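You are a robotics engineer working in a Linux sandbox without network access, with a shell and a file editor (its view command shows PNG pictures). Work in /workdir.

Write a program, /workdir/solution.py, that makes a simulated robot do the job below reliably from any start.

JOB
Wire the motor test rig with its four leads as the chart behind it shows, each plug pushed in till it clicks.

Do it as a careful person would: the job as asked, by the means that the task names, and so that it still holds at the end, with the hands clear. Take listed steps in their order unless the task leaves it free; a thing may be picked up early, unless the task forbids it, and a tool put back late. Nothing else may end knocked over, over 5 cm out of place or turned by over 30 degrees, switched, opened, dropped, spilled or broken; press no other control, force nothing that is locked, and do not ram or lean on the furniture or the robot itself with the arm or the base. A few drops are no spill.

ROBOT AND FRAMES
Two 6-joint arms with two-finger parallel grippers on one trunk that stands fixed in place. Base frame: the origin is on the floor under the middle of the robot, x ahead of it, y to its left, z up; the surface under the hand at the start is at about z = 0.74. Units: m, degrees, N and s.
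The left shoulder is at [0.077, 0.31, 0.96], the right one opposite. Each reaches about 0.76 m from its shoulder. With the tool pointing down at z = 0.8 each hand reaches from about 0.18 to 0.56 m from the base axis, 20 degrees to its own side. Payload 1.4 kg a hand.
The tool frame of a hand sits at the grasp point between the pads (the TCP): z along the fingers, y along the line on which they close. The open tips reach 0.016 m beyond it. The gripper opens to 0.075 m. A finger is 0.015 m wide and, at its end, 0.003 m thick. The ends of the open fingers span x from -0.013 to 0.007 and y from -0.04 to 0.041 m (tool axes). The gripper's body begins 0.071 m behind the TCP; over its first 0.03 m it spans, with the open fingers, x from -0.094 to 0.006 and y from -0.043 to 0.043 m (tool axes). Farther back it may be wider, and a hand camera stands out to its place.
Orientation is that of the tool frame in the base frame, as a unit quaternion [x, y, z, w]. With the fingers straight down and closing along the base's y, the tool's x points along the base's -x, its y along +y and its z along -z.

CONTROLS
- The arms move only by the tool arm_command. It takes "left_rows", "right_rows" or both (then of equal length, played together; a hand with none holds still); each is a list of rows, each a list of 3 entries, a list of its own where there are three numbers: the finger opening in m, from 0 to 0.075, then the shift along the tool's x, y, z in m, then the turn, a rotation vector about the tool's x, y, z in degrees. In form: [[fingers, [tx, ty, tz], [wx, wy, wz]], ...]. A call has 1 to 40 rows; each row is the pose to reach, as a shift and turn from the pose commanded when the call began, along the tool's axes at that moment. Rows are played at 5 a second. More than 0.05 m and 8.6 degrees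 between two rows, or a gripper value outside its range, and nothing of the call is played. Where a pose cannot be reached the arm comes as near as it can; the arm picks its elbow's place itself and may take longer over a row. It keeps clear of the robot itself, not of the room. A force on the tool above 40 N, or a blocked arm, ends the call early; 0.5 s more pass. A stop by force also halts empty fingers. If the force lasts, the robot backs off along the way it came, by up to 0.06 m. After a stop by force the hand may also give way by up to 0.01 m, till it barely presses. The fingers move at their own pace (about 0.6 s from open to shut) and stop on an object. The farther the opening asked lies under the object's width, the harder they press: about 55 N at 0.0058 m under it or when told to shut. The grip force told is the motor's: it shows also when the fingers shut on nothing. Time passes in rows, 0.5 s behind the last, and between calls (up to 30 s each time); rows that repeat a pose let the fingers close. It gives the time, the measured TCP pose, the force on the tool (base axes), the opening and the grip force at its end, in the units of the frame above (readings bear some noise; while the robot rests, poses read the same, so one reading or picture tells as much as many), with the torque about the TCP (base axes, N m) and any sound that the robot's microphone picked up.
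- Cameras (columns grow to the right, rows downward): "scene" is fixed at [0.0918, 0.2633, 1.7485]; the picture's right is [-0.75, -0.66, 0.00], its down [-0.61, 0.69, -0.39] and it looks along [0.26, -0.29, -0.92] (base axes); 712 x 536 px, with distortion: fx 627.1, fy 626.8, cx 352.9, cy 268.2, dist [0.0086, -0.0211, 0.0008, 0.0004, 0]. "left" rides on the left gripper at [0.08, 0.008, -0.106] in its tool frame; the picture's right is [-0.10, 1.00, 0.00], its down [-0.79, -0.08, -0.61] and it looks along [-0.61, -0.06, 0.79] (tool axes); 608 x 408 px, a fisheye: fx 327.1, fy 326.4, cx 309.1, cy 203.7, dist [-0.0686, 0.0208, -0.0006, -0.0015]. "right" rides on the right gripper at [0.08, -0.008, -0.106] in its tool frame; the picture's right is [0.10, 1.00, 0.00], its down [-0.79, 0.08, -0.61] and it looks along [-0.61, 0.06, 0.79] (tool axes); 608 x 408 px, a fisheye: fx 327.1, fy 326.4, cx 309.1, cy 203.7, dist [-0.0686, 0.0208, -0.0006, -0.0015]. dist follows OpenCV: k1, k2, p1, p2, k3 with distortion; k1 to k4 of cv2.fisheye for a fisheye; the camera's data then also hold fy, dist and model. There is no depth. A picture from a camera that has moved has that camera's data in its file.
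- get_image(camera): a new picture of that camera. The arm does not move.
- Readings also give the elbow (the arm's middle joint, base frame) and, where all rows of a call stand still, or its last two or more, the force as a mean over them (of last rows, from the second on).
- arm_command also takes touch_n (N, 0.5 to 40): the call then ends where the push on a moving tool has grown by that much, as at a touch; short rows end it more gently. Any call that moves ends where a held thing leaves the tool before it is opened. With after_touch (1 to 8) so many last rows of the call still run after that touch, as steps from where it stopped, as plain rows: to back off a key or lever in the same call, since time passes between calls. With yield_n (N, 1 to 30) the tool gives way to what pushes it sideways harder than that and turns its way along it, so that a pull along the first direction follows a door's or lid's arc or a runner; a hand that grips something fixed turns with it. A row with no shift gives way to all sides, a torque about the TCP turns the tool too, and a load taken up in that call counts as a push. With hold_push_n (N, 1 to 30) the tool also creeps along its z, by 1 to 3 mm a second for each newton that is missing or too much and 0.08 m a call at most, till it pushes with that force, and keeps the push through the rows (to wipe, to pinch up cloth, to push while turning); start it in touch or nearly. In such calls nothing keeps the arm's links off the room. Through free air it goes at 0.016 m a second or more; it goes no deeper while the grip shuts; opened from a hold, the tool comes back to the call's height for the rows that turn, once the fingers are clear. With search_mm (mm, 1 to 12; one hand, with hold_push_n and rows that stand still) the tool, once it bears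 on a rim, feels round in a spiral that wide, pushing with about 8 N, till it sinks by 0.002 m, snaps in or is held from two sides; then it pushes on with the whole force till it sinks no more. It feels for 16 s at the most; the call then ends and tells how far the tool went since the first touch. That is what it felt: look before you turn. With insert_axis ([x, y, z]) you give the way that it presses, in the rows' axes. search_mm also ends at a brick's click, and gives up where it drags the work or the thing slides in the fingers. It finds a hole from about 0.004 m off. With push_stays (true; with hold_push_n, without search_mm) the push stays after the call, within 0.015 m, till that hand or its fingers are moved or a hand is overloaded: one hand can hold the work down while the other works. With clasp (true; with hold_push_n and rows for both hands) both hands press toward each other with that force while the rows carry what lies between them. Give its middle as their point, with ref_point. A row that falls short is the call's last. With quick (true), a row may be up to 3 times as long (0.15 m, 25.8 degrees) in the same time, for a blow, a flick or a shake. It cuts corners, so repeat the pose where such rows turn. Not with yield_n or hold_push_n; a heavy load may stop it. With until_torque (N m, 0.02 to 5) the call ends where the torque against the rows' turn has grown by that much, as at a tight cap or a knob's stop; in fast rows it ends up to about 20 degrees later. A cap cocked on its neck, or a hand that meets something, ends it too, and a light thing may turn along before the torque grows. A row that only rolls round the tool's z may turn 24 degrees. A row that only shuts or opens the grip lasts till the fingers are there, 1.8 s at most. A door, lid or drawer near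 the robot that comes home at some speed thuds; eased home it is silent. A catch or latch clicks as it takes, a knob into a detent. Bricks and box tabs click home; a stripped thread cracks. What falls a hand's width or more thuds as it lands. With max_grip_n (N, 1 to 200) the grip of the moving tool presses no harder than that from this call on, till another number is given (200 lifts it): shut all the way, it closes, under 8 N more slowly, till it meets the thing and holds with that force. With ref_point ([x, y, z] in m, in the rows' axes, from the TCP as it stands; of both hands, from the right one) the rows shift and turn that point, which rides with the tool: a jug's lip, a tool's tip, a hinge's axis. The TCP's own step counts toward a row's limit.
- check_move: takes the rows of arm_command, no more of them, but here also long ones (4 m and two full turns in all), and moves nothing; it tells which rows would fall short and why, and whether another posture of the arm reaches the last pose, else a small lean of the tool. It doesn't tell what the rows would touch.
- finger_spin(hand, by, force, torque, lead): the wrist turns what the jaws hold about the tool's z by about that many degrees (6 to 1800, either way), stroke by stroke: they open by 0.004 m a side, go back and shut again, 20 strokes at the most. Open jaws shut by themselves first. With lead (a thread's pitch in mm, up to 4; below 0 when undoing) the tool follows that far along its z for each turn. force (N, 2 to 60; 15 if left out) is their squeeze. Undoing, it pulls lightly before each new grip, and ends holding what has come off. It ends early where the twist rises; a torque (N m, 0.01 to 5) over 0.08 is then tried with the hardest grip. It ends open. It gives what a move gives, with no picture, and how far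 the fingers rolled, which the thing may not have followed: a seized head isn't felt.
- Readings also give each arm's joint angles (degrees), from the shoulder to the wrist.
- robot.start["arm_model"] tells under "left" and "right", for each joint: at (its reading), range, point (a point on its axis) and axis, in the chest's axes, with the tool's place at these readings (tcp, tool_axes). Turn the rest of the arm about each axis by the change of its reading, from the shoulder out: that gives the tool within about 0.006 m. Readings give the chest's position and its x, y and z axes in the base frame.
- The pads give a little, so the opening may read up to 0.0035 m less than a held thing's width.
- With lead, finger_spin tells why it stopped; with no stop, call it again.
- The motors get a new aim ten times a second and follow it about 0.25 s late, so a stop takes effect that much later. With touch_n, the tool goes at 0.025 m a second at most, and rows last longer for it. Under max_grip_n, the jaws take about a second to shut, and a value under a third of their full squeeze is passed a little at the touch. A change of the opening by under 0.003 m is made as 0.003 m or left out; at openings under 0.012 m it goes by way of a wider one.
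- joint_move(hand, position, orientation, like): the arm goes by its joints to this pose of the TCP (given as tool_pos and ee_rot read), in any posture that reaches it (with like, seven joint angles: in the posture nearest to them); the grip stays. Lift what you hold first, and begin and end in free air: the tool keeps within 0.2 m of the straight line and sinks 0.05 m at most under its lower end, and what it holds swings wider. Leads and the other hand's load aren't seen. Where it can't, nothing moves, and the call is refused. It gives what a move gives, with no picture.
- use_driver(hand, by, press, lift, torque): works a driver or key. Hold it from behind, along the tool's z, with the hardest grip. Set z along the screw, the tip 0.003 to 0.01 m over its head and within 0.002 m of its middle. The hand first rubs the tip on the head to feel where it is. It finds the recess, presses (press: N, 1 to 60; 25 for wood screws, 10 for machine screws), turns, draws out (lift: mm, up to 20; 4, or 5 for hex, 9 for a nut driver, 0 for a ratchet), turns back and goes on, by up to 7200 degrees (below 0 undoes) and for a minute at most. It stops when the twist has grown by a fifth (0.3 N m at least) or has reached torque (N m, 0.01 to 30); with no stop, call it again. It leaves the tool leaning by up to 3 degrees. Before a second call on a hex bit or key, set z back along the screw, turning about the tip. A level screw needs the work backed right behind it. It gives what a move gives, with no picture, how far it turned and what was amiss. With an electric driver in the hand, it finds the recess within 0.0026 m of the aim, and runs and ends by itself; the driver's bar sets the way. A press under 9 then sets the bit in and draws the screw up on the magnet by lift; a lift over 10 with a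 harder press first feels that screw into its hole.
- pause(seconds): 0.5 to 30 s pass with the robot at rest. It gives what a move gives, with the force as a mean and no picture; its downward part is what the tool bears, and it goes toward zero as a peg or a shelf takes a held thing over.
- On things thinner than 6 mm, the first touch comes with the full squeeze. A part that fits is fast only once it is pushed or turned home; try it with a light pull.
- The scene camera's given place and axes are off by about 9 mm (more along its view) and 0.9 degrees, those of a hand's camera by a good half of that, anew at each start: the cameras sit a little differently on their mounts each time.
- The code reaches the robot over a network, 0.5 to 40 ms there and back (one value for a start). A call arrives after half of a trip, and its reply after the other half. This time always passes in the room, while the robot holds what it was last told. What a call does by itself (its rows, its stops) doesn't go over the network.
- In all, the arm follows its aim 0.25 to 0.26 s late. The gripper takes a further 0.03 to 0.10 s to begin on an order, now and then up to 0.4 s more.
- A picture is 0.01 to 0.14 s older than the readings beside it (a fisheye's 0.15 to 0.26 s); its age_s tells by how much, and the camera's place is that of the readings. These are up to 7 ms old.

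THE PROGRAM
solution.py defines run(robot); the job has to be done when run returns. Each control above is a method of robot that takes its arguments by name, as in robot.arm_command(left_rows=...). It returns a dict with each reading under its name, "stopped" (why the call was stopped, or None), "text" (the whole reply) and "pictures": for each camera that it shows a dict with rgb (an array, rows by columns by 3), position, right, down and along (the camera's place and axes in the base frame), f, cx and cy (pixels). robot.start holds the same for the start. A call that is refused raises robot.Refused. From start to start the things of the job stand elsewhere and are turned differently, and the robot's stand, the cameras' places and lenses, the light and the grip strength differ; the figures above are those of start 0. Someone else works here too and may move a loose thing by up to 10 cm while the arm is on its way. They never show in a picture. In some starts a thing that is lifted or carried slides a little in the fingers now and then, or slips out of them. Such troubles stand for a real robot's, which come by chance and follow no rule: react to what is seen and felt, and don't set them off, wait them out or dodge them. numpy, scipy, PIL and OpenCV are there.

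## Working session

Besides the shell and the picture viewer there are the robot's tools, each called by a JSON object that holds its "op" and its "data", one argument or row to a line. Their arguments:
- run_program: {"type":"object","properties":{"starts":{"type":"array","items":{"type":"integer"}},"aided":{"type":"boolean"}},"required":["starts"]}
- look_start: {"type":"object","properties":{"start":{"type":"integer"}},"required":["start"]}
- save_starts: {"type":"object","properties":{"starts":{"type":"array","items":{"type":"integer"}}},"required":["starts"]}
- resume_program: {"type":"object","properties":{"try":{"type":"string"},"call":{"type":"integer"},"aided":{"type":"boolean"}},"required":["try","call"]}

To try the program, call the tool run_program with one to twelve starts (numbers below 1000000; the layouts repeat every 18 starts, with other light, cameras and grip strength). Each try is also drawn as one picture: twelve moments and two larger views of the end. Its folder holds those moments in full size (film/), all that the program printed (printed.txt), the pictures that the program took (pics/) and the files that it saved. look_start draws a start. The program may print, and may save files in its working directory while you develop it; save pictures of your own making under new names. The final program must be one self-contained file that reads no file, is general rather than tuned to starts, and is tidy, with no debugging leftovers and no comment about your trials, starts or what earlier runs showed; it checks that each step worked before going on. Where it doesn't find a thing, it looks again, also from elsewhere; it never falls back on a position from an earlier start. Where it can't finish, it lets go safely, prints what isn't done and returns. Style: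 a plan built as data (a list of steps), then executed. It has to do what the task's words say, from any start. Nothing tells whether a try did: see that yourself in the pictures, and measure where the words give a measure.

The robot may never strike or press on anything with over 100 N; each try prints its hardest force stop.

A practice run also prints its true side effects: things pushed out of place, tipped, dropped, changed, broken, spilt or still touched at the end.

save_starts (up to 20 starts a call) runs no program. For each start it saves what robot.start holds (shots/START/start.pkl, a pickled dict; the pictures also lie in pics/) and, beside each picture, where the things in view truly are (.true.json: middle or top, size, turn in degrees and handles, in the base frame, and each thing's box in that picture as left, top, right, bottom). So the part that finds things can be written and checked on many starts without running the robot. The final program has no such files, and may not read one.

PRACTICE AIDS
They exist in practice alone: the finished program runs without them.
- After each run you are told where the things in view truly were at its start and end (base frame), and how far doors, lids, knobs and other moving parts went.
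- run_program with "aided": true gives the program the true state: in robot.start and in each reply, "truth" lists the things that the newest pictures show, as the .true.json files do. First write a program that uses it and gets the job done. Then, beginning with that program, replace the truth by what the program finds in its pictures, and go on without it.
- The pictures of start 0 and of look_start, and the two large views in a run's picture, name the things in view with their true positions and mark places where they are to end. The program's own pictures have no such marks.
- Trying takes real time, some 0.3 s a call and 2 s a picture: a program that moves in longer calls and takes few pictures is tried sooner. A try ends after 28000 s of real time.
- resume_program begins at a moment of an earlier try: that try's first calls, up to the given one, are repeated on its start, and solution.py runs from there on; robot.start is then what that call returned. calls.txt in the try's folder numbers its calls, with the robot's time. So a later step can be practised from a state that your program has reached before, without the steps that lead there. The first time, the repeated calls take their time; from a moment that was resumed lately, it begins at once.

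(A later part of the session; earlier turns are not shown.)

```bash
cd /workdir/dev; cat p0_head.py p5_kin.py p5_zconsts.py p6_arm.py
```

```text
import re
from dataclasses import dataclass, replace
from functools import lru_cache
from itertools import product

import cv2
import numpy as np
from scipy.linalg import block_diag
from scipy.optimize import linear_sum_assignment
from scipy.sparse import csr_matrix
from scipy.sparse.csgraph import dijkstra
from scipy.spatial import ConvexHull
from scipy.spatial.transform import Rotation


# ---------------------------------------------------------------- poses

def pose(rotation=None, position=(0, 0, 0)):
    out = np.eye(4)
    if rotation is not None:
        out[:3, :3] = rotation
    out[:3, 3] = position
    return out


def turn(axes, degrees):
    return Rotation.from_euler(axes, degrees, degrees=True).as_matrix()


def shifted(a, x=0.0, y=0.0, z=0.0):
    return pose(a[:3, :3], a[:3, 3] + (x, y, z))


def hand_pose(position, pitch, heading=0.0):
    """The tool with its fingers down, leaning forward by `pitch` and then turned left by `heading`."""
    return pose(turn("yz", (180 - pitch, heading)), position)


def heading_of(a):
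    return np.degrees(np.arctan2(a[1, 0], a[0, 0]))


def inverse(a):
    return pose(a[:3, :3].T, -a[:3, :3].T @ a[:3, 3])


def apply(a, points):
    return np.asarray(points, float) @ a[:3, :3].T + a[:3, 3]


def rotation_of(vector):
    return cv2.Rodrigues(np.asarray(vector, float))[0]


def nudged(a, step):
    """The pose turned about its own origin by step[:3] and shifted by step[3:], in outer axes."""
    return pose(rotation_of(step[:3]) @ a[:3, :3], a[:3, 3] + step[3:])


def difference(a, b):
    """The step that nudges b into a."""
    return np.r_[Rotation.from_matrix(a[:3, :3] @ b[:3, :3].T).as_rotvec(), a[:3, 3] - b[:3, 3]]


def distance(a, b):
    return np.linalg.norm(a[:3, 3] - b[:3, 3])


def spread(degrees, metres):
    """The covariance of a step that is in doubt by so much."""
    return np.diag(np.r_[np.radians(degrees) * np.ones(3), metres * np.ones(3)] ** 2)


def unit(vectors):
    return vectors / (np.linalg.norm(vectors, axis=-1, keepdims=True) + 1e-12)


# ---------------------------------------------------------------- fitting

def fit(misfit, start, cover, tolerance, rounds=6):
    """Robust Gauss-Newton. `misfit` gives rows of errors; the unknowns lie round zero with covariance `cover`."""
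    basis = np.linalg.cholesky(cover)
    values = np.linalg.solve(basis, start)
    for _ in range(rounds):
        errors = misfit(basis @ values)
        weight = 1 / np.sqrt(1 + (errors ** 2).sum(-1, keepdims=True) / tolerance ** 2)
        slopes = np.array([((misfit(basis @ values + 1e-3 * probe) - errors) * weight).ravel() / 1e-3
                           for probe in basis.T])
        normal = slopes @ slopes.T + np.eye(len(values))
        values -= np.linalg.solve(normal, slopes @ (errors * weight).ravel() + values)
    return basis @ values, basis @ np.linalg.inv(normal) @ basis.T


def search(costs, cover, pull, tries=1500, rounds=70):
    """Differential evolution round zero for the step of least cost; `pull` is the cost of one standard deviation."""
    rng, basis = np.random.default_rng(0), np.linalg.cholesky(cover)

    def total(steps):
        return costs(steps @ basis.T) + pull * (steps ** 2).sum(1)

    steps = 1.2 * rng.normal(size=(tries, len(cover)))
    cost = total(steps)
    best = np.argsort(cost)[:60]
    steps, cost = steps[best], cost[best]
    for _ in range(rounds):
        a, b = rng.integers(len(steps), size=(2, len(steps)))
        leaders = steps[np.argsort(cost)[rng.integers(10, size=len(steps))]]
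        trials = steps + 0.5 * (leaders - steps) + 0.7 * (steps[a] - steps[b])
        trial_cost = total(trials)
        better = trial_cost < cost
        steps[better], cost[better] = trials[better], trial_cost[better]
    return basis @ steps[cost.argmin()], cost.min()


# ---------------------------------------------------------------- pictures

class View:
    """One picture. `pose` is the camera's place in the rig frame, once that is known."""

    def __init__(self, picture):
        self.rgb = np.ascontiguousarray(picture["rgb"]).astype(np.float32)
        self.grey = self.rgb.mean(axis=2)
        self.height, self.width = self.grey.shape
        self.fisheye = picture.get("model") == "fisheye"
        self.focal = np.array([picture["f"], picture.get("fy", picture["f"])])
        self.centre = np.array([picture["cx"], picture["cy"]])
        self.dist = np.array(picture["dist"], float)
        self.reported = pose(np.array([picture["right"], picture["down"], picture["along"]], float).T,
                             picture["position"])
        self.pose, self.marks = None, []
        self.free = np.ones(self.grey.shape, bool)
        if self.fisheye:
            v, u = np.mgrid[:self.height, :self.width]
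            self.free = np.hypot(u - self.centre[0], v - self.centre[1]) < 1.0 * self.focal[0]

    def pixels(self, local):
        """Pixels of points given in the camera's own axes."""
        k, flat = self.dist, local[..., :2]
        if self.fisheye:
            radius = np.hypot(flat[..., 0], flat[..., 1]) + 1e-12
            angle = np.minimum(np.arctan2(radius, local[..., 2]), 1.5)
            a2 = angle * angle
            scale = angle * (1 + a2 * (k[0] + a2 * (k[1] + a2 * (k[2] + a2 * k[3])))) / radius
        else:
            depth = np.maximum(local[..., 2], 1e-3)
            r2 = np.minimum((flat ** 2).sum(-1) / depth ** 2, 1.0)
            scale = (1 + r2 * (k[0] + r2 * k[1])) / depth
        return flat * scale[..., None] * self.focal + self.centre

    def project(self, points, camera=None):
        camera = self.pose if camera is None else camera
        return self.pixels((np.asarray(points, float) - camera[:3, 3]) @ camera[:3, :3])

    def rays(self, pixels):
        """Unit directions of pixels in the camera's own axes."""
        matrix = np.array([[self.focal[0], 0, self.centre[0]], [0, self.focal[1], self.centre[1]], [0, 0, 1]])
        undistort = cv2.fisheye.undistortPoints if self.fisheye else cv2.undistortPoints
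        flat = undistort(np.asarray(pixels, float).reshape(-1, 1, 2), matrix, self.dist).reshape(-1, 2)
        rays = np.c_[flat, np.ones(len(flat))]
        return rays / np.linalg.norm(rays, axis=1, keepdims=True)

    def on_level(self, pixels, level):
        """Where the pixels' rays meet the level plane at this height."""
        rays = self.rays(pixels) @ self.pose[:3, :3].T
        return self.pose[:3, 3] + rays * ((level - self.pose[2, 3]) / np.minimum(rays[:, 2], -1e-3))[:, None]

    def shows(self, pixels):
        """Which pixels lie in the picture and are not covered by the hand."""
        u, v = np.rint(pixels[..., 0]).astype(int), np.rint(pixels[..., 1]).astype(int)
        inside = (u >= 1) & (u < self.width - 1) & (v >= 1) & (v < self.height - 1)
        return inside & self.free[np.clip(v, 0, self.height - 1), np.clip(u, 0, self.width - 1)]


def sample(image, pixels):
    """The image's values at a two-dimensional array of pixels."""
    return cv2.remap(image, pixels.astype(np.float32), None, cv2.INTER_LINEAR, borderMode=cv2.BORDER_REPLICATE)


def tones(rgb):
    """Red over green, blue over green and brightness, as logarithms: light and colour cast only shift them."""
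    log = np.log(np.asarray(rgb, np.float32) + 12)
    return np.stack([log[..., 0] - log[..., 1], log[..., 2] - log[..., 1], log.mean(axis=-1)], axis=-1)


# ---------------------------------------------------------------- the arms

class Chain:
    """An arm's kinematics over its six joints, in the base frame; angles in degrees."""

    def __init__(self, model, chest):
        self.chest = chest
        self.moving = [i for i, axis in enumerate(model["axis"]) if np.linalg.norm(axis) > 0.5]
        self.rest = np.array(model["at"])[self.moving]
        self.limits = np.array(model["range"])[self.moving]
        self.points = apply(chest, model["point"])[self.moving]
        axes = np.array(model["axis"])[self.moving] @ chest[:3, :3].T
        self.axes = axes / np.linalg.norm(axes, axis=1, keepdims=True)
        tool_axes = Rotation.from_matrix(np.array(model["tool_axes"]).T).as_matrix()
        self.tool = chest @ pose(tool_axes, model["tcp"])

    def unfold(self, angles):
        """The tool's pose, and each joint's axis and a point on it."""
        frame, axes, points = np.eye(4), [], []
        for point, axis, angle in zip(self.points, self.axes, np.radians(angles - self.rest)):
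            axes.append(frame[:3, :3] @ axis)
            points.append(apply(frame, point))
            rotation = rotation_of(axis * angle)
            frame = frame @ pose(rotation, point - rotation @ point)
        return frame @ self.tool, axes, points

    def forward(self, angles):
        """The tool's pose, and how it turns and shifts with each joint (per degree)."""
        tool, axes, points = self.unfold(angles)
        return tool, np.radians(np.c_[axes, np.cross(axes, tool[:3, 3] - points)].T)

    def body_room(self, angles):
        """How far the wrist and the hand's camera are from meeting the beam that carries the shoulders."""
        tool, _, points = self.unfold(angles)
        offsets = apply(inverse(self.chest), [points[4], apply(tool, (0.079, 0, -0.125))]) - (0.127, 0, -0.138)
        return (np.hypot(offsets[:, 0], offsets[:, 2]) - (0.159, 0.061)).min()

    def solve(self, goal, start, margins=0.0):
        """Joint angles within their ranges that reach the goal, or else its place rather than its turn; and whether they do."""
        low, high = self.limits[:, 0] + margins, self.limits[:, 1] - margins
        angles, weight = np.clip(start, low, high), np.array([0.04, 0.04, 0.04, 1, 1, 1])
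        for _ in range(40):
            tool, slopes = self.forward(angles)
            error, free = difference(goal, tool), np.ones(6, bool)
            if np.abs(error).max() < 3e-5:
                return angles, True
            for _ in range(3):
                weighted = slopes * weight[:, None] * free
                step = np.linalg.solve(weighted.T @ weighted + 1e-10 * np.eye(6), weighted.T @ (error * weight))
                free &= np.where(step > 0, angles < high, angles > low)
            if np.abs(step * free).max() < 1e-4:
                break
            angles = np.clip(angles + step / max(1, np.abs(step).max() / 15), low, high)
        return angles, False


# Where the rig is first looked for, and how far off joints (degrees), rig and camera mount (radians, metres) may be.
BENCH = np.array([0.50, -0.02, 0.74])
DOUBTS = np.r_[1.5, 1.5, 1.5, 2.0, 2.0, 2.0, np.radians([0.3, 0.3, 1.5]), 0.03, 0.05, 0.004,
               np.radians([0.35, 0.35, 0.35]), 0.005, 0.005, 0.005]
STIFFNESS = np.radians([80, 80, 80, 10, 10, 10])  # N m a degree
EASY_POSTURE = np.array([-20.0, 35, 100, 30, 90, 0])
# How near to its ends a joint may go at all, and how near before that is awkward.
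JOINT_STOPS, JOINT_MARGINS = np.array([2, 2, 12, 1.5, 2, 1.5]), np.array([4, 4, 16, 3, 4, 3])


class Friction:
    """How far each joint rests from its command: at `centre - band` after turning forward, `centre + band` after back."""

    def __init__(self):
        self.values = np.c_[np.zeros(6), [0.35, 1.4, 1.1, 0.8, 0.7, 0.85]]
        self.cover = np.array([np.diag([doubt, doubt]) ** 2 for doubt in (0.1, 0.4, 0.3, 0.2, 0.15, 0.15)])

    def lead(self, ways):
        """How far the command has to run ahead of joints that turn these ways."""
        return ways * self.values[:, 1] - self.values[:, 0]

    def learn(self, travel, ways, lead, sliding):
        drift = np.minimum(0.04 * np.sqrt(travel) + 0.03, 0.3) * np.array([0.3, 1, 1, 0.5, 0.4, 0.4])
        self.cover += drift[:, None, None] ** 2 * np.diag([0.3, 1.0])
        surprise = lead - self.lead(ways)
        for j in np.flatnonzero(sliding | (ways * surprise > 0)):
            slopes = np.array([-1.0, ways[j]])
            gain = self.cover[j] @ slopes / (slopes @ self.cover[j] @ slopes + 0.02 ** 2)
            self.values[j] += gain * surprise[j]
            self.cover[j] -= np.outer(gain, slopes @ self.cover[j])
        self.values[:, 1] = np.clip(self.values[:, 1], 0.1, 3.0)

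    def reset_centre(self, doubt):
        self.values[:, 0] = 0
        self.cover = np.array([np.diag([doubt, 0.25]) ** 2] * 6)


class Setback(Exception):
    """Something didn't go as planned; the step is begun again from a new look."""


class Arm:
    """One arm with its camera. Poses are true ones in the rig frame, as far as the pictures have taught them.

    `errors` holds what is being learnt: the joints' offsets, the rig's place, the camera's place on the hand, and
    the place of the plug that the hand is about to take.
    """

    def __init__(self, robot, side, heard):
        self.robot, self.side, self.heard, self.outward = robot, side, heard, 1 if side == "left" else -1
        start = robot.start
        self.chain = Chain(start["arm_model"][side], pose(np.array(start["chest axes"]).T, start["chest position"]))
        self.read(start)
        self.command, self.grip, self.seen_at = self.angles, min(self.opening, 0.075), self.angles
        self.friction, self.adrift = Friction(), True
        view = View(start["pictures"][side])
        self.nominal_mount = inverse(self.chain.forward(self.angles)[0]) @ view.reported
        self.errors, self.cover = np.zeros(24), block_diag(np.diag(DOUBTS ** 2), LYING_DOUBT)
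        self.watched, self.knows_rig = np.eye(4), False
        self.find_fingers(view)

    def read(self, reply):
        tool = pose(Rotation.from_quat(reply[self.side + "_ee_rot"]).as_matrix(), reply[self.side + "_tool_pos"])
        self.angles = self.chain.solve(tool, np.array(reply[self.side + "_joint angles"])[self.chain.moving])[0]
        self.opening = reply[self.side + "_opening"]
        self.listen(reply)

    def listen(self, reply):
        self.heard.update(re.findall("[a-z]+", str(reply.get("heard") or "")))

    # ---- where things are

    def rig(self, errors):
        return nudged(pose(None, BENCH), errors[6:12])

    def tool_for(self, errors):
        return inverse(self.rig(errors)) @ self.chain.forward(self.angles + errors[:6])[0]

    def mount_for(self, errors):
        return nudged(self.nominal_mount, errors[12:18])

    def camera_for(self, errors):
        return self.tool_for(errors) @ self.mount_for(errors)

    def plug_for(self, errors):
        return nudged(self.watched, errors[18:])

    @property
    def tool(self):
        return self.tool_for(self.errors)

    @property
    def mount(self):
        return self.mount_for(self.errors)

    def angles_for(self, goal, near):
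        return self.chain.solve(self.rig(self.errors) @ goal, near + self.errors[:6], JOINT_STOPS)[0] - self.errors[:6]

    def strain(self, goal):
        """How awkward a pose is for this arm: 0 with room to spare, 1 or more where it is out of reach."""
        angles, reached = self.chain.solve(self.rig(self.errors) @ goal, EASY_POSTURE * [self.outward, 1, 1, 1, 1, 1])
        room = np.minimum(angles - self.chain.limits[:, 0], self.chain.limits[:, 1] - angles)
        tight = max((1 - room / JOINT_MARGINS).max(), -self.chain.body_room(angles) / 0.012)
        return float(np.exp(tight)) if reached else np.inf

    # ---- looking

    def learn(self, predict, measure):
        """Correct the errors by a pose that `measure(guess, covariance)` finds; it gives None where it finds none."""
        guess = predict(self.errors)
        slopes = np.array([difference(predict(self.errors + probe), guess) / 1e-4 for probe in 1e-4 * np.eye(24)]).T
        before = slopes @ self.cover @ slopes.T
        found = measure(guess, before)
        if found is None:
            return False
        gain = self.cover @ slopes.T @ np.linalg.inv(before)
        self.errors = self.errors + gain @ difference(found[0], guess)
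        for _ in range(2):
            self.errors += gain @ difference(found[0], predict(self.errors))
        self.cover = self.cover - gain @ (before - found[1]) @ gain.T
        return True

    def find_fingers(self, view):
        def measure(guess, cover):
            mount, rest, share = find_mount(view, guess, cover, self.opening)
            return (mount, rest) if share > 0.45 else None
        return self.learn(self.mount_for, measure)

    def find_rig(self, view):
        def measure(guess, cover):
            if np.trace(cover[3:, 3:]) < 0.015 ** 2:
                camera, rest, view.marks = fine_camera(view, guess, cover, guess)
            if len(view.marks) < 5:
                camera, rest, view.marks = fine_camera(view, guess, cover, rough_camera(view, guess, cover))
            return (camera, rest) if len(view.marks) >= 3 else None
        return self.learn(self.camera_for, measure)

    def watch(self, place, doubt):
        self.watched, self.errors[18:] = place, 0
        self.cover = block_diag(self.cover[:18, :18], doubt)

    def find_plug(self, view, kind, least):
        """Find the watched plug again. Seen from several heights it is placed in space, and it steadies the hand."""
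        def measure(guess, cover):
            rough = rough_plug(view, np.eye(4), kind, guess, cover + spread(3, 0.002))
            place, rest, share = fine_plug(view, np.eye(4), kind, guess, cover, rough)
            note("_fit", share=share)
            return (place, rest) if share > least else None
        self.cover[18:, 18:] += spread(0.7, 0.0003)
        return self.learn(lambda errors: inverse(self.camera_for(errors)) @ self.plug_for(errors), measure)

    def look(self, fingers=False):
        """Take a picture and work out where it was taken from."""
        reply = self.robot.get_image(camera=self.side)
        self.listen(reply)
        view = View(reply["pictures"][self.side])
        self.cover[:6, :6] += np.diag(0.04 ** 2 + 0.06 ** 2 * np.minimum(np.abs(self.angles - self.seen_at), 30))
        self.seen_at = self.angles
        if fingers:
            self.find_fingers(view)
        view.free &= ~hand_mask(view, self.mount, self.opening)
        self.find_rig(view)
        view.pose = self.camera_for(self.errors)
        return view

    def forget_rig(self):
        self.errors[:12] = 0
        self.cover = block_diag(np.diag(DOUBTS[:12] ** 2), self.cover[12:, 12:])

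    # ---- moving

    def rows_between(self, last, command):
        """Joint commands that lead from one to the other in steps short enough for a row."""
        step = difference(self.chain.forward(command)[0], self.chain.forward(last)[0])
        if np.linalg.norm(step[3:]) < 0.048 and np.degrees(np.linalg.norm(step[:3])) < 8.3:
            return [command]
        middle = (last + command) / 2
        return self.rows_between(last, middle) + self.rows_between(middle, command)

    def send(self, commands):
        """Play joint commands as rows. Gives None if they ran to their end, else the reply that says otherwise."""
        steps = [step for pair in zip([self.command] + commands, commands) for step in self.rows_between(*pair)]
        for first in range(0, len(steps), 40):
            origin = inverse(self.chain.forward(self.command)[0])
            shifts = [origin @ self.chain.forward(step)[0] for step in steps[first:first + 40]]
            rows = [[self.grip, shift[:3, 3].tolist(), Rotation.from_matrix(shift[:3, :3]).as_rotvec(degrees=True).tolist()]
                    for shift in shifts]
            try:
                reply = self.robot.arm_command(**{self.side + "_rows": rows})
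            except self.robot.Refused as refusal:
                raise Setback(f"a move was refused: {refusal}") from refusal
            self.read(reply)
            if reply["stopped"] or "out of reach" in reply["text"]:
                self.command, self.adrift = self.angles, True
                self.friction.reset_centre(1.0)
                return reply
            self.command = steps[first:first + 40][-1]
        return None

    def anchor(self):
        """Rows build on the last command, which is known only roughly after a stop; a move by joints sets it afresh."""
        tool = self.chain.forward(self.command)[0]
        like = np.zeros(7)
        like[self.chain.moving] = self.command
        try:
            self.read(self.robot.joint_move(hand=self.side, position=tool[:3, 3].tolist(), like=like.tolist(),
                                            orientation=Rotation.from_matrix(tool[:3, :3]).as_quat().tolist()))
        except self.robot.Refused:
            return
        self.adrift = False
        self.friction.reset_centre(0.15)

    def play(self, track, rest=3, daring=1.0, free=True):
        """Take the joints along this track, with the command leading them as their friction asks."""
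        start = self.angles
        lead, ways, turned_at, commands = self.command - start, np.zeros(6), start, []
        for before, after in zip([start] + track, track):
            new_ways = np.where(np.abs(after - before) > 0.02, np.sign(after - before), ways)
            turned_at, ways = np.where(new_ways != ways, before, turned_at), new_ways
            wanted = self.friction.lead(ways)
            lead = np.where(ways != 0, wanted - (1 - daring) * np.clip(wanted - lead, -2, 2) / 2, lead)
            commands.append(after + lead)
        amiss = self.send(commands + commands[-1:] * rest)
        if amiss and amiss["stopped"]:
            raise Setback(f"the {self.side} arm was stopped")
        if free and not amiss:
            self.friction.learn(np.abs(self.angles - start), ways, self.command - self.angles,
                                ways * (self.angles - turned_at) > 0.1)

    def follow(self, goals, pace=0.03, **manner):
        """Move straight through these poses at `pace` metres a row."""
        track, here = [self.angles], self.tool
        for goal in goals:
            step = difference(goal, here)
            count = int(max(np.linalg.norm(step[3:]) / pace, np.degrees(np.linalg.norm(step[:3])) / 6)) + 1
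            for part in np.arange(1, count + 1) / count:
                track.append(self.angles_for(nudged(here, part * step), track[-1]))
            here = goal
        self.play(track[1:], **manner)

    def travel(self, goal, level, pace=0.03):
        """Rise to this level, cross over and come down to the goal."""
        up, over = (shifted(place, z=max(0, level - place[2, 3])) for place in (self.tool, goal))
        self.follow([up, up, over, over, goal], pace)
        if self.adrift and goal[2, 3] > 0.2:
            self.anchor()
        self.settle(goal, 0.02)
        if distance(self.tool, goal) > 0.03:
            raise Setback(f"the {self.side} hand didn't get where it was sent")

    def settle(self, goal, within):
        """Top up a move through free air till the hand rests at the goal or gets no nearer."""
        gap = np.inf
        while within < distance(self.tool, goal) < 0.8 * gap:
            gap = distance(self.tool, goal)
            self.follow([goal], rest=2, daring=0.85)

    def dab(self, goal, free=False):
        """Draw back and creep forward to the goal, every joint arriving from one side so that it comes to rest exactly."""
        end = self.angles_for(goal, self.angles)
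        begin = self.angles_for(shifted(goal, x=-0.012), end)
        run_up = np.where(end >= begin, 1, -1) * np.maximum(0, 0.5 - np.abs(end - begin) / 2)
        clear = self.angles_for(shifted(self.tool, x=-0.006), self.angles)
        creep = [begin + (end - begin) * part - run_up * max(0, 1 - 2 * part) for part in np.linspace(0, 1, 9)]
        self.play([clear, clear, creep[0]] + creep, rest=1, free=free)
        note("_dab", side=self.side, begin=begin, end=end, got=self.angles, command=self.command, friction=self.friction.values.copy(), free=free)

    def pressing(self, goal, point, force):
        """The command under which the soft joints rest at the goal while `point` (tool axes) exerts this force."""
        angles = self.angles_for(goal, self.angles)
        ways = np.clip((self.angles_for(shifted(goal, x=0.002 * np.sign(force[0])), angles) - angles) / 0.05, -1, 1)
        tool, slopes = self.chain.forward(angles + self.errors[:6])
        push = self.rig(self.errors)[:3, :3] @ force
        torques = np.degrees(slopes).T @ np.r_[np.cross(tool[:3, :3] @ point, push), push]
        return angles + self.friction.lead(ways) + torques / STIFFNESS

    def push(self, goal, point, force):
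        """Exert this force for a moment, and ease off again."""
        force = np.array(force, float)
        light, firm = self.pressing(goal, point, force / abs(force[0])), self.pressing(goal, point, force)
        self.send(list(np.linspace(light, firm, int(abs(force[0]) / 5) + 2)) + [firm, firm, light, light])

    def fingers(self, opening):
        self.grip = opening
        self.send([self.command] * 4)
```

```bash
cd /workdir/dev; cat p7_table.py p8_grasps.py
```

```text
# ---------------------------------------------------------------- the table

CELL = 0.002
CORNER = np.array([-0.34, -0.34])
GRID = CORNER + CELL * np.stack(np.mgrid[:170, :340], axis=-1)

# What the hand keeps clear of, as ranges of x, y and z: the rig, its base, and whatever stands to the right of it.
FIXTURES = [((0.0, 0.2), (right, left), (0, top)) for left, right, top, _, _ in MODULES] + [
    ((-0.006, 0.2), (-0.262, 0.262), (0, 0.012)), ((0.025, 0.2), (-0.262, 0.262), (0, 0.13)),
    ((-0.24, 0.1), (-0.6, -0.308), (0, 0.02)), ((-0.24, 0.1), (-0.6, -0.318), (0, 0.062))]


def socket_pose(socket):
    return pose(None, (0, SOCKETS[socket], SOCKET_HEIGHT))


def cells(points):
    index = np.clip(np.rint((points[..., :2] - CORNER) / CELL).astype(int), 0, np.array(GRID.shape[:2]) - 1)
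    return index[..., 0], index[..., 1]


def clearances(blocked):
    """For each cell, how far away the nearest blocked one is."""
    return CELL * np.minimum(cv2.distanceTransform((~blocked).astype(np.uint8), cv2.DIST_L2, 5), 50)


@dataclass(eq=False)
class Plug:
    """One end of a lead. It is `fresh` if it has been seen since the last thing was moved."""
    kind: Kind
    lead: str
    pose: np.ndarray = None
    doubt: np.ndarray = None
    fresh: bool = False

    def update(self, place, doubt):
        """Note where the plug has been seen. Half hidden it may seem turned end for end; it hasn't if it lies where it did."""
        middle = (-self.kind.body[0] / 2, 0, 0)
        if self.pose is None or self.pose[:3, 0] @ place[:3, 0] > -0.9 or np.linalg.norm(
                apply(place, middle) - apply(self.pose, middle)) > 0.015:
            self.pose, self.doubt = place, doubt
        self.fresh = True

    def footprint(self):
        local = apply(inverse(self.pose), np.dstack([GRID, np.zeros(GRID.shape[:2])]))
        nose = (local[..., 0] > 0) & (local[..., 0] < self.kind.nose[0]) & (np.abs(local[..., 1]) < self.kind.nose[1] / 2)
        return nose | (np.abs(local[..., 0] + self.kind.body[0] / 2) < self.kind.body[0] / 2) & (
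            np.abs(local[..., 1]) < self.kind.body[1] / 2)


class Table:
    """What is known of the loose plugs, the cords and the sockets that have been filled."""

    def __init__(self, leads):
        self.plugs = [Plug(kind, lead) for lead, kind in leads.items() for _ in range(2)]
        self.seated = {}  # the plug in each socket
        self.cords = {kind: np.zeros(GRID.shape[:2], bool) for kind in KINDS}

    def seat(self, plug, socket):
        self.plugs = [other for other in self.plugs if other is not plug]
        self.seated[socket], plug.pose = plug, socket_pose(socket)

    def unseat(self, socket):
        self.plugs.append(self.seated.pop(socket))

    def other_end(self, plug):
        return next(other for other in [*self.plugs, *self.seated.values()] if other.lead == plug.lead and other is not plug)

    def disturbed(self):
        for plug in self.plugs:
            plug.fresh = False

    def take_in(self, view):
        """Bring plugs and cords up to date from a picture taken from above."""
        floor = view.on_level(np.mgrid[:view.width, :view.height].T, 0.005).reshape(view.height, view.width, 3)
        region = (view.free & (floor[..., 0] < -0.008) & (floor[..., 0] > -0.33) & (np.abs(floor[..., 1]) < 0.31)
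                  & (np.abs(floor[..., 1] - view.pose[1, 3]) < 0.25))
        for plug in self.seated.values():
            region &= ~silhouette(view, plug_parts(plug.kind), plug.pose, 3)
        inner = cv2.erode(region.astype(np.uint8), np.ones((7, 7))) > 0
        bodies = np.zeros(region.shape, bool)
        for kind in KINDS:
            known = [plug for plug in self.plugs if plug.kind is kind]
            found = [hit[1:] for hit in find_plugs(view, kind, region)] if known else []
            self.match(known, [hit for hit in found if shows_whole(view, inner, kind, hit[0])],
                       lambda place: shows_whole(view, inner, kind, place))
            for place, _ in found:
                bodies |= silhouette(view, plug_parts(kind)[0 if kind.round else 2:], place, 2)
        pixels = view.project(np.dstack([GRID, np.full(GRID.shape[:2], 0.003)]))
        seen = view.shows(pixels) & (sample(region.astype(np.float32), pixels) > 0.9)
        for kind in KINDS:
            self.cords[kind][seen] = sample(cord_likeness(view, kind) * ~bodies, pixels)[seen] > 0.4

    @staticmethod
    def match(known, found, in_sight):
        """Give each pose that was found to the plug that it most likely belongs to."""
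        def cost(plug, place):
            if plug.pose is None:
                return 0.02 ** 2
            gap = distance(plug.pose, place)
            return gap ** 2 + (0 if gap < 0.02 or in_sight(plug.pose) else 0.1 ** 2)

        costs = np.array([[cost(plug, place) for place, _ in found] for plug in known]).reshape(len(known), len(found))
        for row, column in zip(*linear_sum_assignment(costs + 1e-6 * np.arange(len(found)))):
            known[row].update(*found[column])

    def pair_up(self, kind):
        """Sort the four plugs of two leads of one colour into pairs by following their cords; the left pair first."""
        plugs = [plug for plug in self.plugs if plug.kind is kind]
        if len(plugs) < 4:
            return
        toll = np.where(self.cords[kind], 0.01, 1.0)
        index = np.arange(toll.size).reshape(toll.shape)
        a, b = np.r_[index[1:].ravel(), index[:, 1:].ravel()], np.r_[index[:-1].ravel(), index[:, :-1].ravel()]
        tails = [index[cells(apply(plug.pose, (-0.04, 0, 0)))] for plug in plugs]
        graph = csr_matrix((np.minimum(toll.flat[a], toll.flat[b]), (a, b)), shape=(toll.size, toll.size))
        gaps = dijkstra(graph, directed=False, indices=tails)[:, tails]
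        pairs = min((((0, 1), (2, 3)), ((0, 2), (1, 3)), ((0, 3), (1, 2))), key=lambda two: gaps[two[0]] + gaps[two[1]])
        pairs = sorted(pairs, key=lambda pair: -sum(plugs[i].pose[1, 3] for i in pair))
        for lead, (a, b) in zip([plug.lead for plug in plugs[::2]], pairs):
            plugs[a].lead = plugs[b].lead = lead


def shows_whole(view, region, kind, place):
    """Whether both ends of a plug's body lie in this region of the picture."""
    pixels = view.project(apply(place, [[(0, 0, 0), (-kind.body[0], 0, 0)]]))
    return bool((view.shows(pixels) & (sample(region.astype(np.float32), pixels) > 0.5)).all())


# ---------------------------------------------------------------- choosing how to take a plug

@dataclass(frozen=True)
class Hold:
    """A way to take a lying plug: the hand's lean, its place along the plug, and whether it faces the cord.

    Fingers that come down turned by `skew` turn the plug with them as they shut.
    """
    pitch: float
    along: float
    price: float
    backward: bool = False
    skew: float = 0.0

    @property
    def on_body(self):
        return self.along > -0.03

    def width(self, kind):
        return kind.body[1] if self.on_body else 0.008

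    def tool(self, kind, place, aside=0.0):
        """The tool at a plug in this place: upright, and with its fingertips no lower than the plug's underside."""
        lean, dip = np.radians(self.pitch), np.clip(np.degrees(-place[2, 0]), -5, 10)
        middle = apply(place, (self.along, 0, 0))
        middle[2] = max(middle[2] - kind.body[2] / 2, -0.0008)
        height = 0.0014 + FINGER[0][0] * np.cos(lean) + FINGER_BACK * np.sin(lean)
        return (pose(turn("yz", (dip, heading_of(place))), middle)
                @ hand_pose((0, aside, height), self.pitch, 180 * self.backward + self.skew))


PLUGGING_HOLDS = [Hold(38, -0.0238, 0.0), Hold(44, -0.0245, 0.05), Hold(32, -0.0228, 0.08),
                  Hold(38, -0.0238, 0.3, skew=13), Hold(38, -0.0238, 0.3, skew=-13)]
CARRYING_HOLDS = [Hold(25, -0.020, 0.0), Hold(0, -0.015, 0.02), Hold(0, -0.013, 0.06, True),
                  Hold(25, -0.044, 0.15), Hold(0, -0.043, 0.15), Hold(0, -0.038, 0.2, True)]
# How much wider than the plug the fingers open, and how far off its middle they come down.
STRADDLES = [(0.020, 0), (0.013, 0), (0.008, 0), (0.014, 0.0035), (0.014, -0.0035)]
NEARLY_SHUT = 0.004
HANGING_REACH = 0.2
CAMERA_HOUSING = ((0.062, 0.108), (-0.026, 0.026), (-0.135, -0.092))
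# Where a springy cord lets a plug lie still beside the lead's other end: how far aside, how far behind, turned how far away.
RESTING = [(0.14, 0.075, 43), (0.155, 0.087, 50), (0.17, 0.098, 56), (0.185, 0.11, 62), (0.2, 0.12, 68)]
BRUSH, DETOUR, CROSSING, RETRY, HOPELESS = 0.15, 0.9, 1.0, 0.4, 3.5


@dataclass
class Grasp:
    plug: Plug
    arm: Arm
    hold: Hold
    aside: float
    opening: float
    cost: float
    target: np.ndarray = None  # where the plug is to be laid down; None if it goes straight into its socket
    entry: float = None  # how far to the left the fingers come down shut, to brush a cord aside; None if there is no need

    def tool(self, place):
        return self.hold.tool(self.plug.kind, place, self.aside)


@lru_cache(None)
def hand_points(opening, whole=True):
    """Points along the edges of the fingers and, for the whole hand, of their rail and the camera; in tool axes."""
    parts = gripper(opening) + [block(*CAMERA_HOUSING)] if whole else gripper(opening)[:-1]
    return np.concatenate([np.linspace(a, b, 7) for part in parts for a, b in part.ends])


def risk(clearance):
    return np.exp(-clearance / 0.002)


class Surroundings:
    """How much room there is round one plug: to other plugs, to cords that lie or hang, and to all that stands higher."""

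    def __init__(self, table, plug):
        self.kind, nothing = plug.kind, [np.zeros(GRID.shape[:2], bool)]
        others = [other.footprint() for other in table.plugs if other is not plug and other.pose is not None]
        self.plugs = clearances(np.any(others + nothing, axis=0))
        self.cords = clearances(np.any([table.cords[other.kind] for other in table.plugs] + nothing, axis=0))
        self.strands = np.array([SOCKETS[socket] for socket, other in table.seated.items() if other is not plug])
        self.boxes = np.array(FIXTURES + [((-length, 0), (y - half, y + half), (0, SOCKET_HEIGHT + 0.006))
                                          for y in self.strands for length, half in ((0.03, 0.011), (0.042, 0.004))])

    def headroom(self, points):
        return np.maximum(self.boxes[..., 0] - points[:, None], points[:, None] - self.boxes[..., 1]).max(-1).min()

    def strand_room(self, points):
        """How near the lower ones of these points come to the cords that hang straight out from the filled sockets."""
        low = points[(points[:, 2] < SOCKET_HEIGHT + 0.004) & (points[:, 0] > -HANGING_REACH)]
        return np.abs(low[:, 1, None] - self.strands).min(initial=0.1)

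    def needs_brush(self, tool, opening):
        fingers = np.concatenate([hand_points(round(opening * part, 4), False) for part in (1, 0.5, 0)])
        return self.strand_room(apply(tool, fingers)) < 0.008

    def grasp_risk(self, place, hold, extra, aside):
        """The risk of fingers that come down like this hitting something, or of a cord getting between them."""
        tool = hold.tool(self.kind, place, aside)
        points = apply(tool, hand_points(round(hold.width(self.kind) + extra, 4)))
        low = points[points[:, 2] < tool[2, 3] - 0.005]
        local = apply(inverse(place), low)
        inside = 0.006 if hold.on_body else 0.009
        swept = [apply(place, local * (1, part, 1))[np.abs(local[:, 1] * part) > inside] for part in (1, 0.75, 0.5)]
        cords = self.cords[cells(np.concatenate(swept))].min(initial=1.0)
        play = extra / 2 - abs(aside) - 0.012 * abs(np.sin(np.radians(hold.skew)))
        return (risk(play) + risk(self.plugs[cells(low)].min()) + 0.4 * risk(cords)
                + 2 * risk(self.headroom(points) - 0.001) + BRUSH * risk(self.strand_room(points)))

    def best_straddle(self, place, hold):
        cost, extra, aside = min((self.grasp_risk(place, hold, *straddle), *straddle) for straddle in STRADDLES)
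        return cost + hold.price, hold.width(self.kind) + extra, aside

    def best_entry(self, grasp):
        """Where shut fingers can come down between the hanging cords; None if no such cord is in the open fingers' way."""
        tool = grasp.tool(grasp.plug.pose)

        def cost(aside):
            points = apply(shifted(tool, y=aside, z=0.013), hand_points(NEARLY_SHUT, False))
            outside = not self.strands.min() < tool[1, 3] + aside < self.strands.max()
            return 4 * abs(aside) + np.exp(-self.strand_room(points) / 0.012) + 0.35 * outside + 2 * risk(self.headroom(points))

        return min(np.arange(-0.06, 0.061, 0.004), key=cost) if self.needs_brush(tool, grasp.opening) else None

    def crowding(self, place):
        patch = np.array([(x, y, 0) for x in np.arange(-0.036, 0.013, 0.004) for y in np.arange(-0.02, 0.021, 0.004)])
        index = cells(apply(place, patch))
        return risk(self.plugs[index].min()) + risk(self.cords[index]).mean() ** 0.5


def plugging_grasps(arms, around, plug, place, socket):
    """The ways to take a plug that lies at `place` such that the same arm can put it into the socket."""
    for hold in PLUGGING_HOLDS:
        cost, opening, aside = around.best_straddle(place, hold)
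        for arm in arms:
            strains = [arm.strain(hold.tool(plug.kind, place)),
                       arm.strain(replace(hold, skew=0).tool(plug.kind, socket_pose(socket)))]
            if max(strains) < 1:
                yield Grasp(plug, arm, hold, aside, opening, cost + sum(strains))


def resting_places(plug, other_end):
    """Poses on the table in which a plug stays when it is let go, and what speaks against each."""
    level = pose(turn("z", heading_of(other_end.pose)), other_end.pose[:3, 3] * (1, 1, 0))
    natural = np.sign(apply(inverse(level), plug.pose[:3, 3])[1])
    for (aside, behind, away), side, slack in product(RESTING, (1, -1), (0, -0.015, 0.015)):
        place = level @ pose(turn("z", side * away), (slack - behind, side * aside, plug.kind.body[2] / 2))
        if -0.26 < place[0, 3] < -0.05 and abs(place[1, 3]) < 0.26:
            yield place, CROSSING * (side != natural) + 5 * abs(slack)


def handy_spots(arms, around, plug, other_end, socket):
    """Places to lay a plug so that it can be taken for its socket, each with its cost; the best first."""
    spots = []
    for place, cost in resting_places(plug, other_end):
        onward = min((grasp.cost for grasp in plugging_grasps(arms, around, plug, place, socket)), default=np.inf)
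        spots.append((cost + onward + around.crowding(place) + distance(place, plug.pose), place))
    return sorted(spots, key=lambda spot: spot[0])


def carrying_grasps(arms, around, plug, spots):
    """The ways to take a plug and lay it on the best of these spots that the hand can reach."""
    for hold, arm in product(CARRYING_HOLDS, arms):
        strain = arm.strain(hold.tool(plug.kind, plug.pose))
        if strain < 1:
            cost, opening, aside = around.best_straddle(plug.pose, hold)
            for onward, place in spots:
                if arm.strain(hold.tool(plug.kind, place)) < 0.5:
                    yield Grasp(plug, arm, hold, aside, opening, DETOUR + cost + strain + 0.5 * onward, target=place)
                    break


def choose_grasp(arms, table, plugs, socket, failed):
    """The best way to bring one of these plugs to the socket, or at least nearer to it.

    Of two loose ends the one nearer to the socket leads the way, so that the other trails without the cord looping.
    """
    def price(grasp):
        other_end = table.other_end(grasp.plug)
        behind = other_end in table.plugs and (
            abs(grasp.plug.pose[1, 3] - SOCKETS[socket]) > abs(other_end.pose[1, 3] - SOCKETS[socket]) + 0.02)
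        return grasp.cost + CROSSING * behind + RETRY * sum(
            (plug is grasp.plug) * (1 + (hold == grasp.hold)) / 2 for plug, hold in failed
            if (hold in PLUGGING_HOLDS) == (grasp.target is None))

    rooms = {plug: Surroundings(table, plug) for plug in plugs}
    grasps = [grasp for plug in plugs for grasp in plugging_grasps(arms, rooms[plug], plug, plug.pose, socket)]
    if min(map(price, grasps), default=np.inf) > DETOUR:
        for plug, around in rooms.items():
            grasps += carrying_grasps(arms, around, plug, handy_spots(arms, around, plug, table.other_end(plug), socket))
    grasp = min((grasp for grasp in grasps if grasp.cost < HOPELESS), key=price, default=None)
    return grasp and replace(grasp, entry=rooms[grasp.plug].best_entry(grasp))




def room_making_move(plugs, middle):
    """The next plug and place that bring the left of these two plugs onto the line y = `middle`; None if all is well."""
    def aside(plug):
        return apply(plug.pose, (-0.03, 0, 0))[1] - middle

    if len(plugs) < 2:
        return None
    right, left = sorted(plugs, key=aside)
    if not 0.008 < abs(aside(left)) < 0.08:
        return None
    plug, goal = (right, -0.058) if aside(right) > -0.047 else (left, 0.0)
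    x = np.clip(apply(plug.pose, (-0.03, 0, 0))[0], -0.15, -0.1)
    return plug, pose(turn("z", 0.6 * heading_of(plug.pose)), (x, middle + goal, plug.kind.body[2] / 2)) @ pose(None, (0.03, 0, 0))
```

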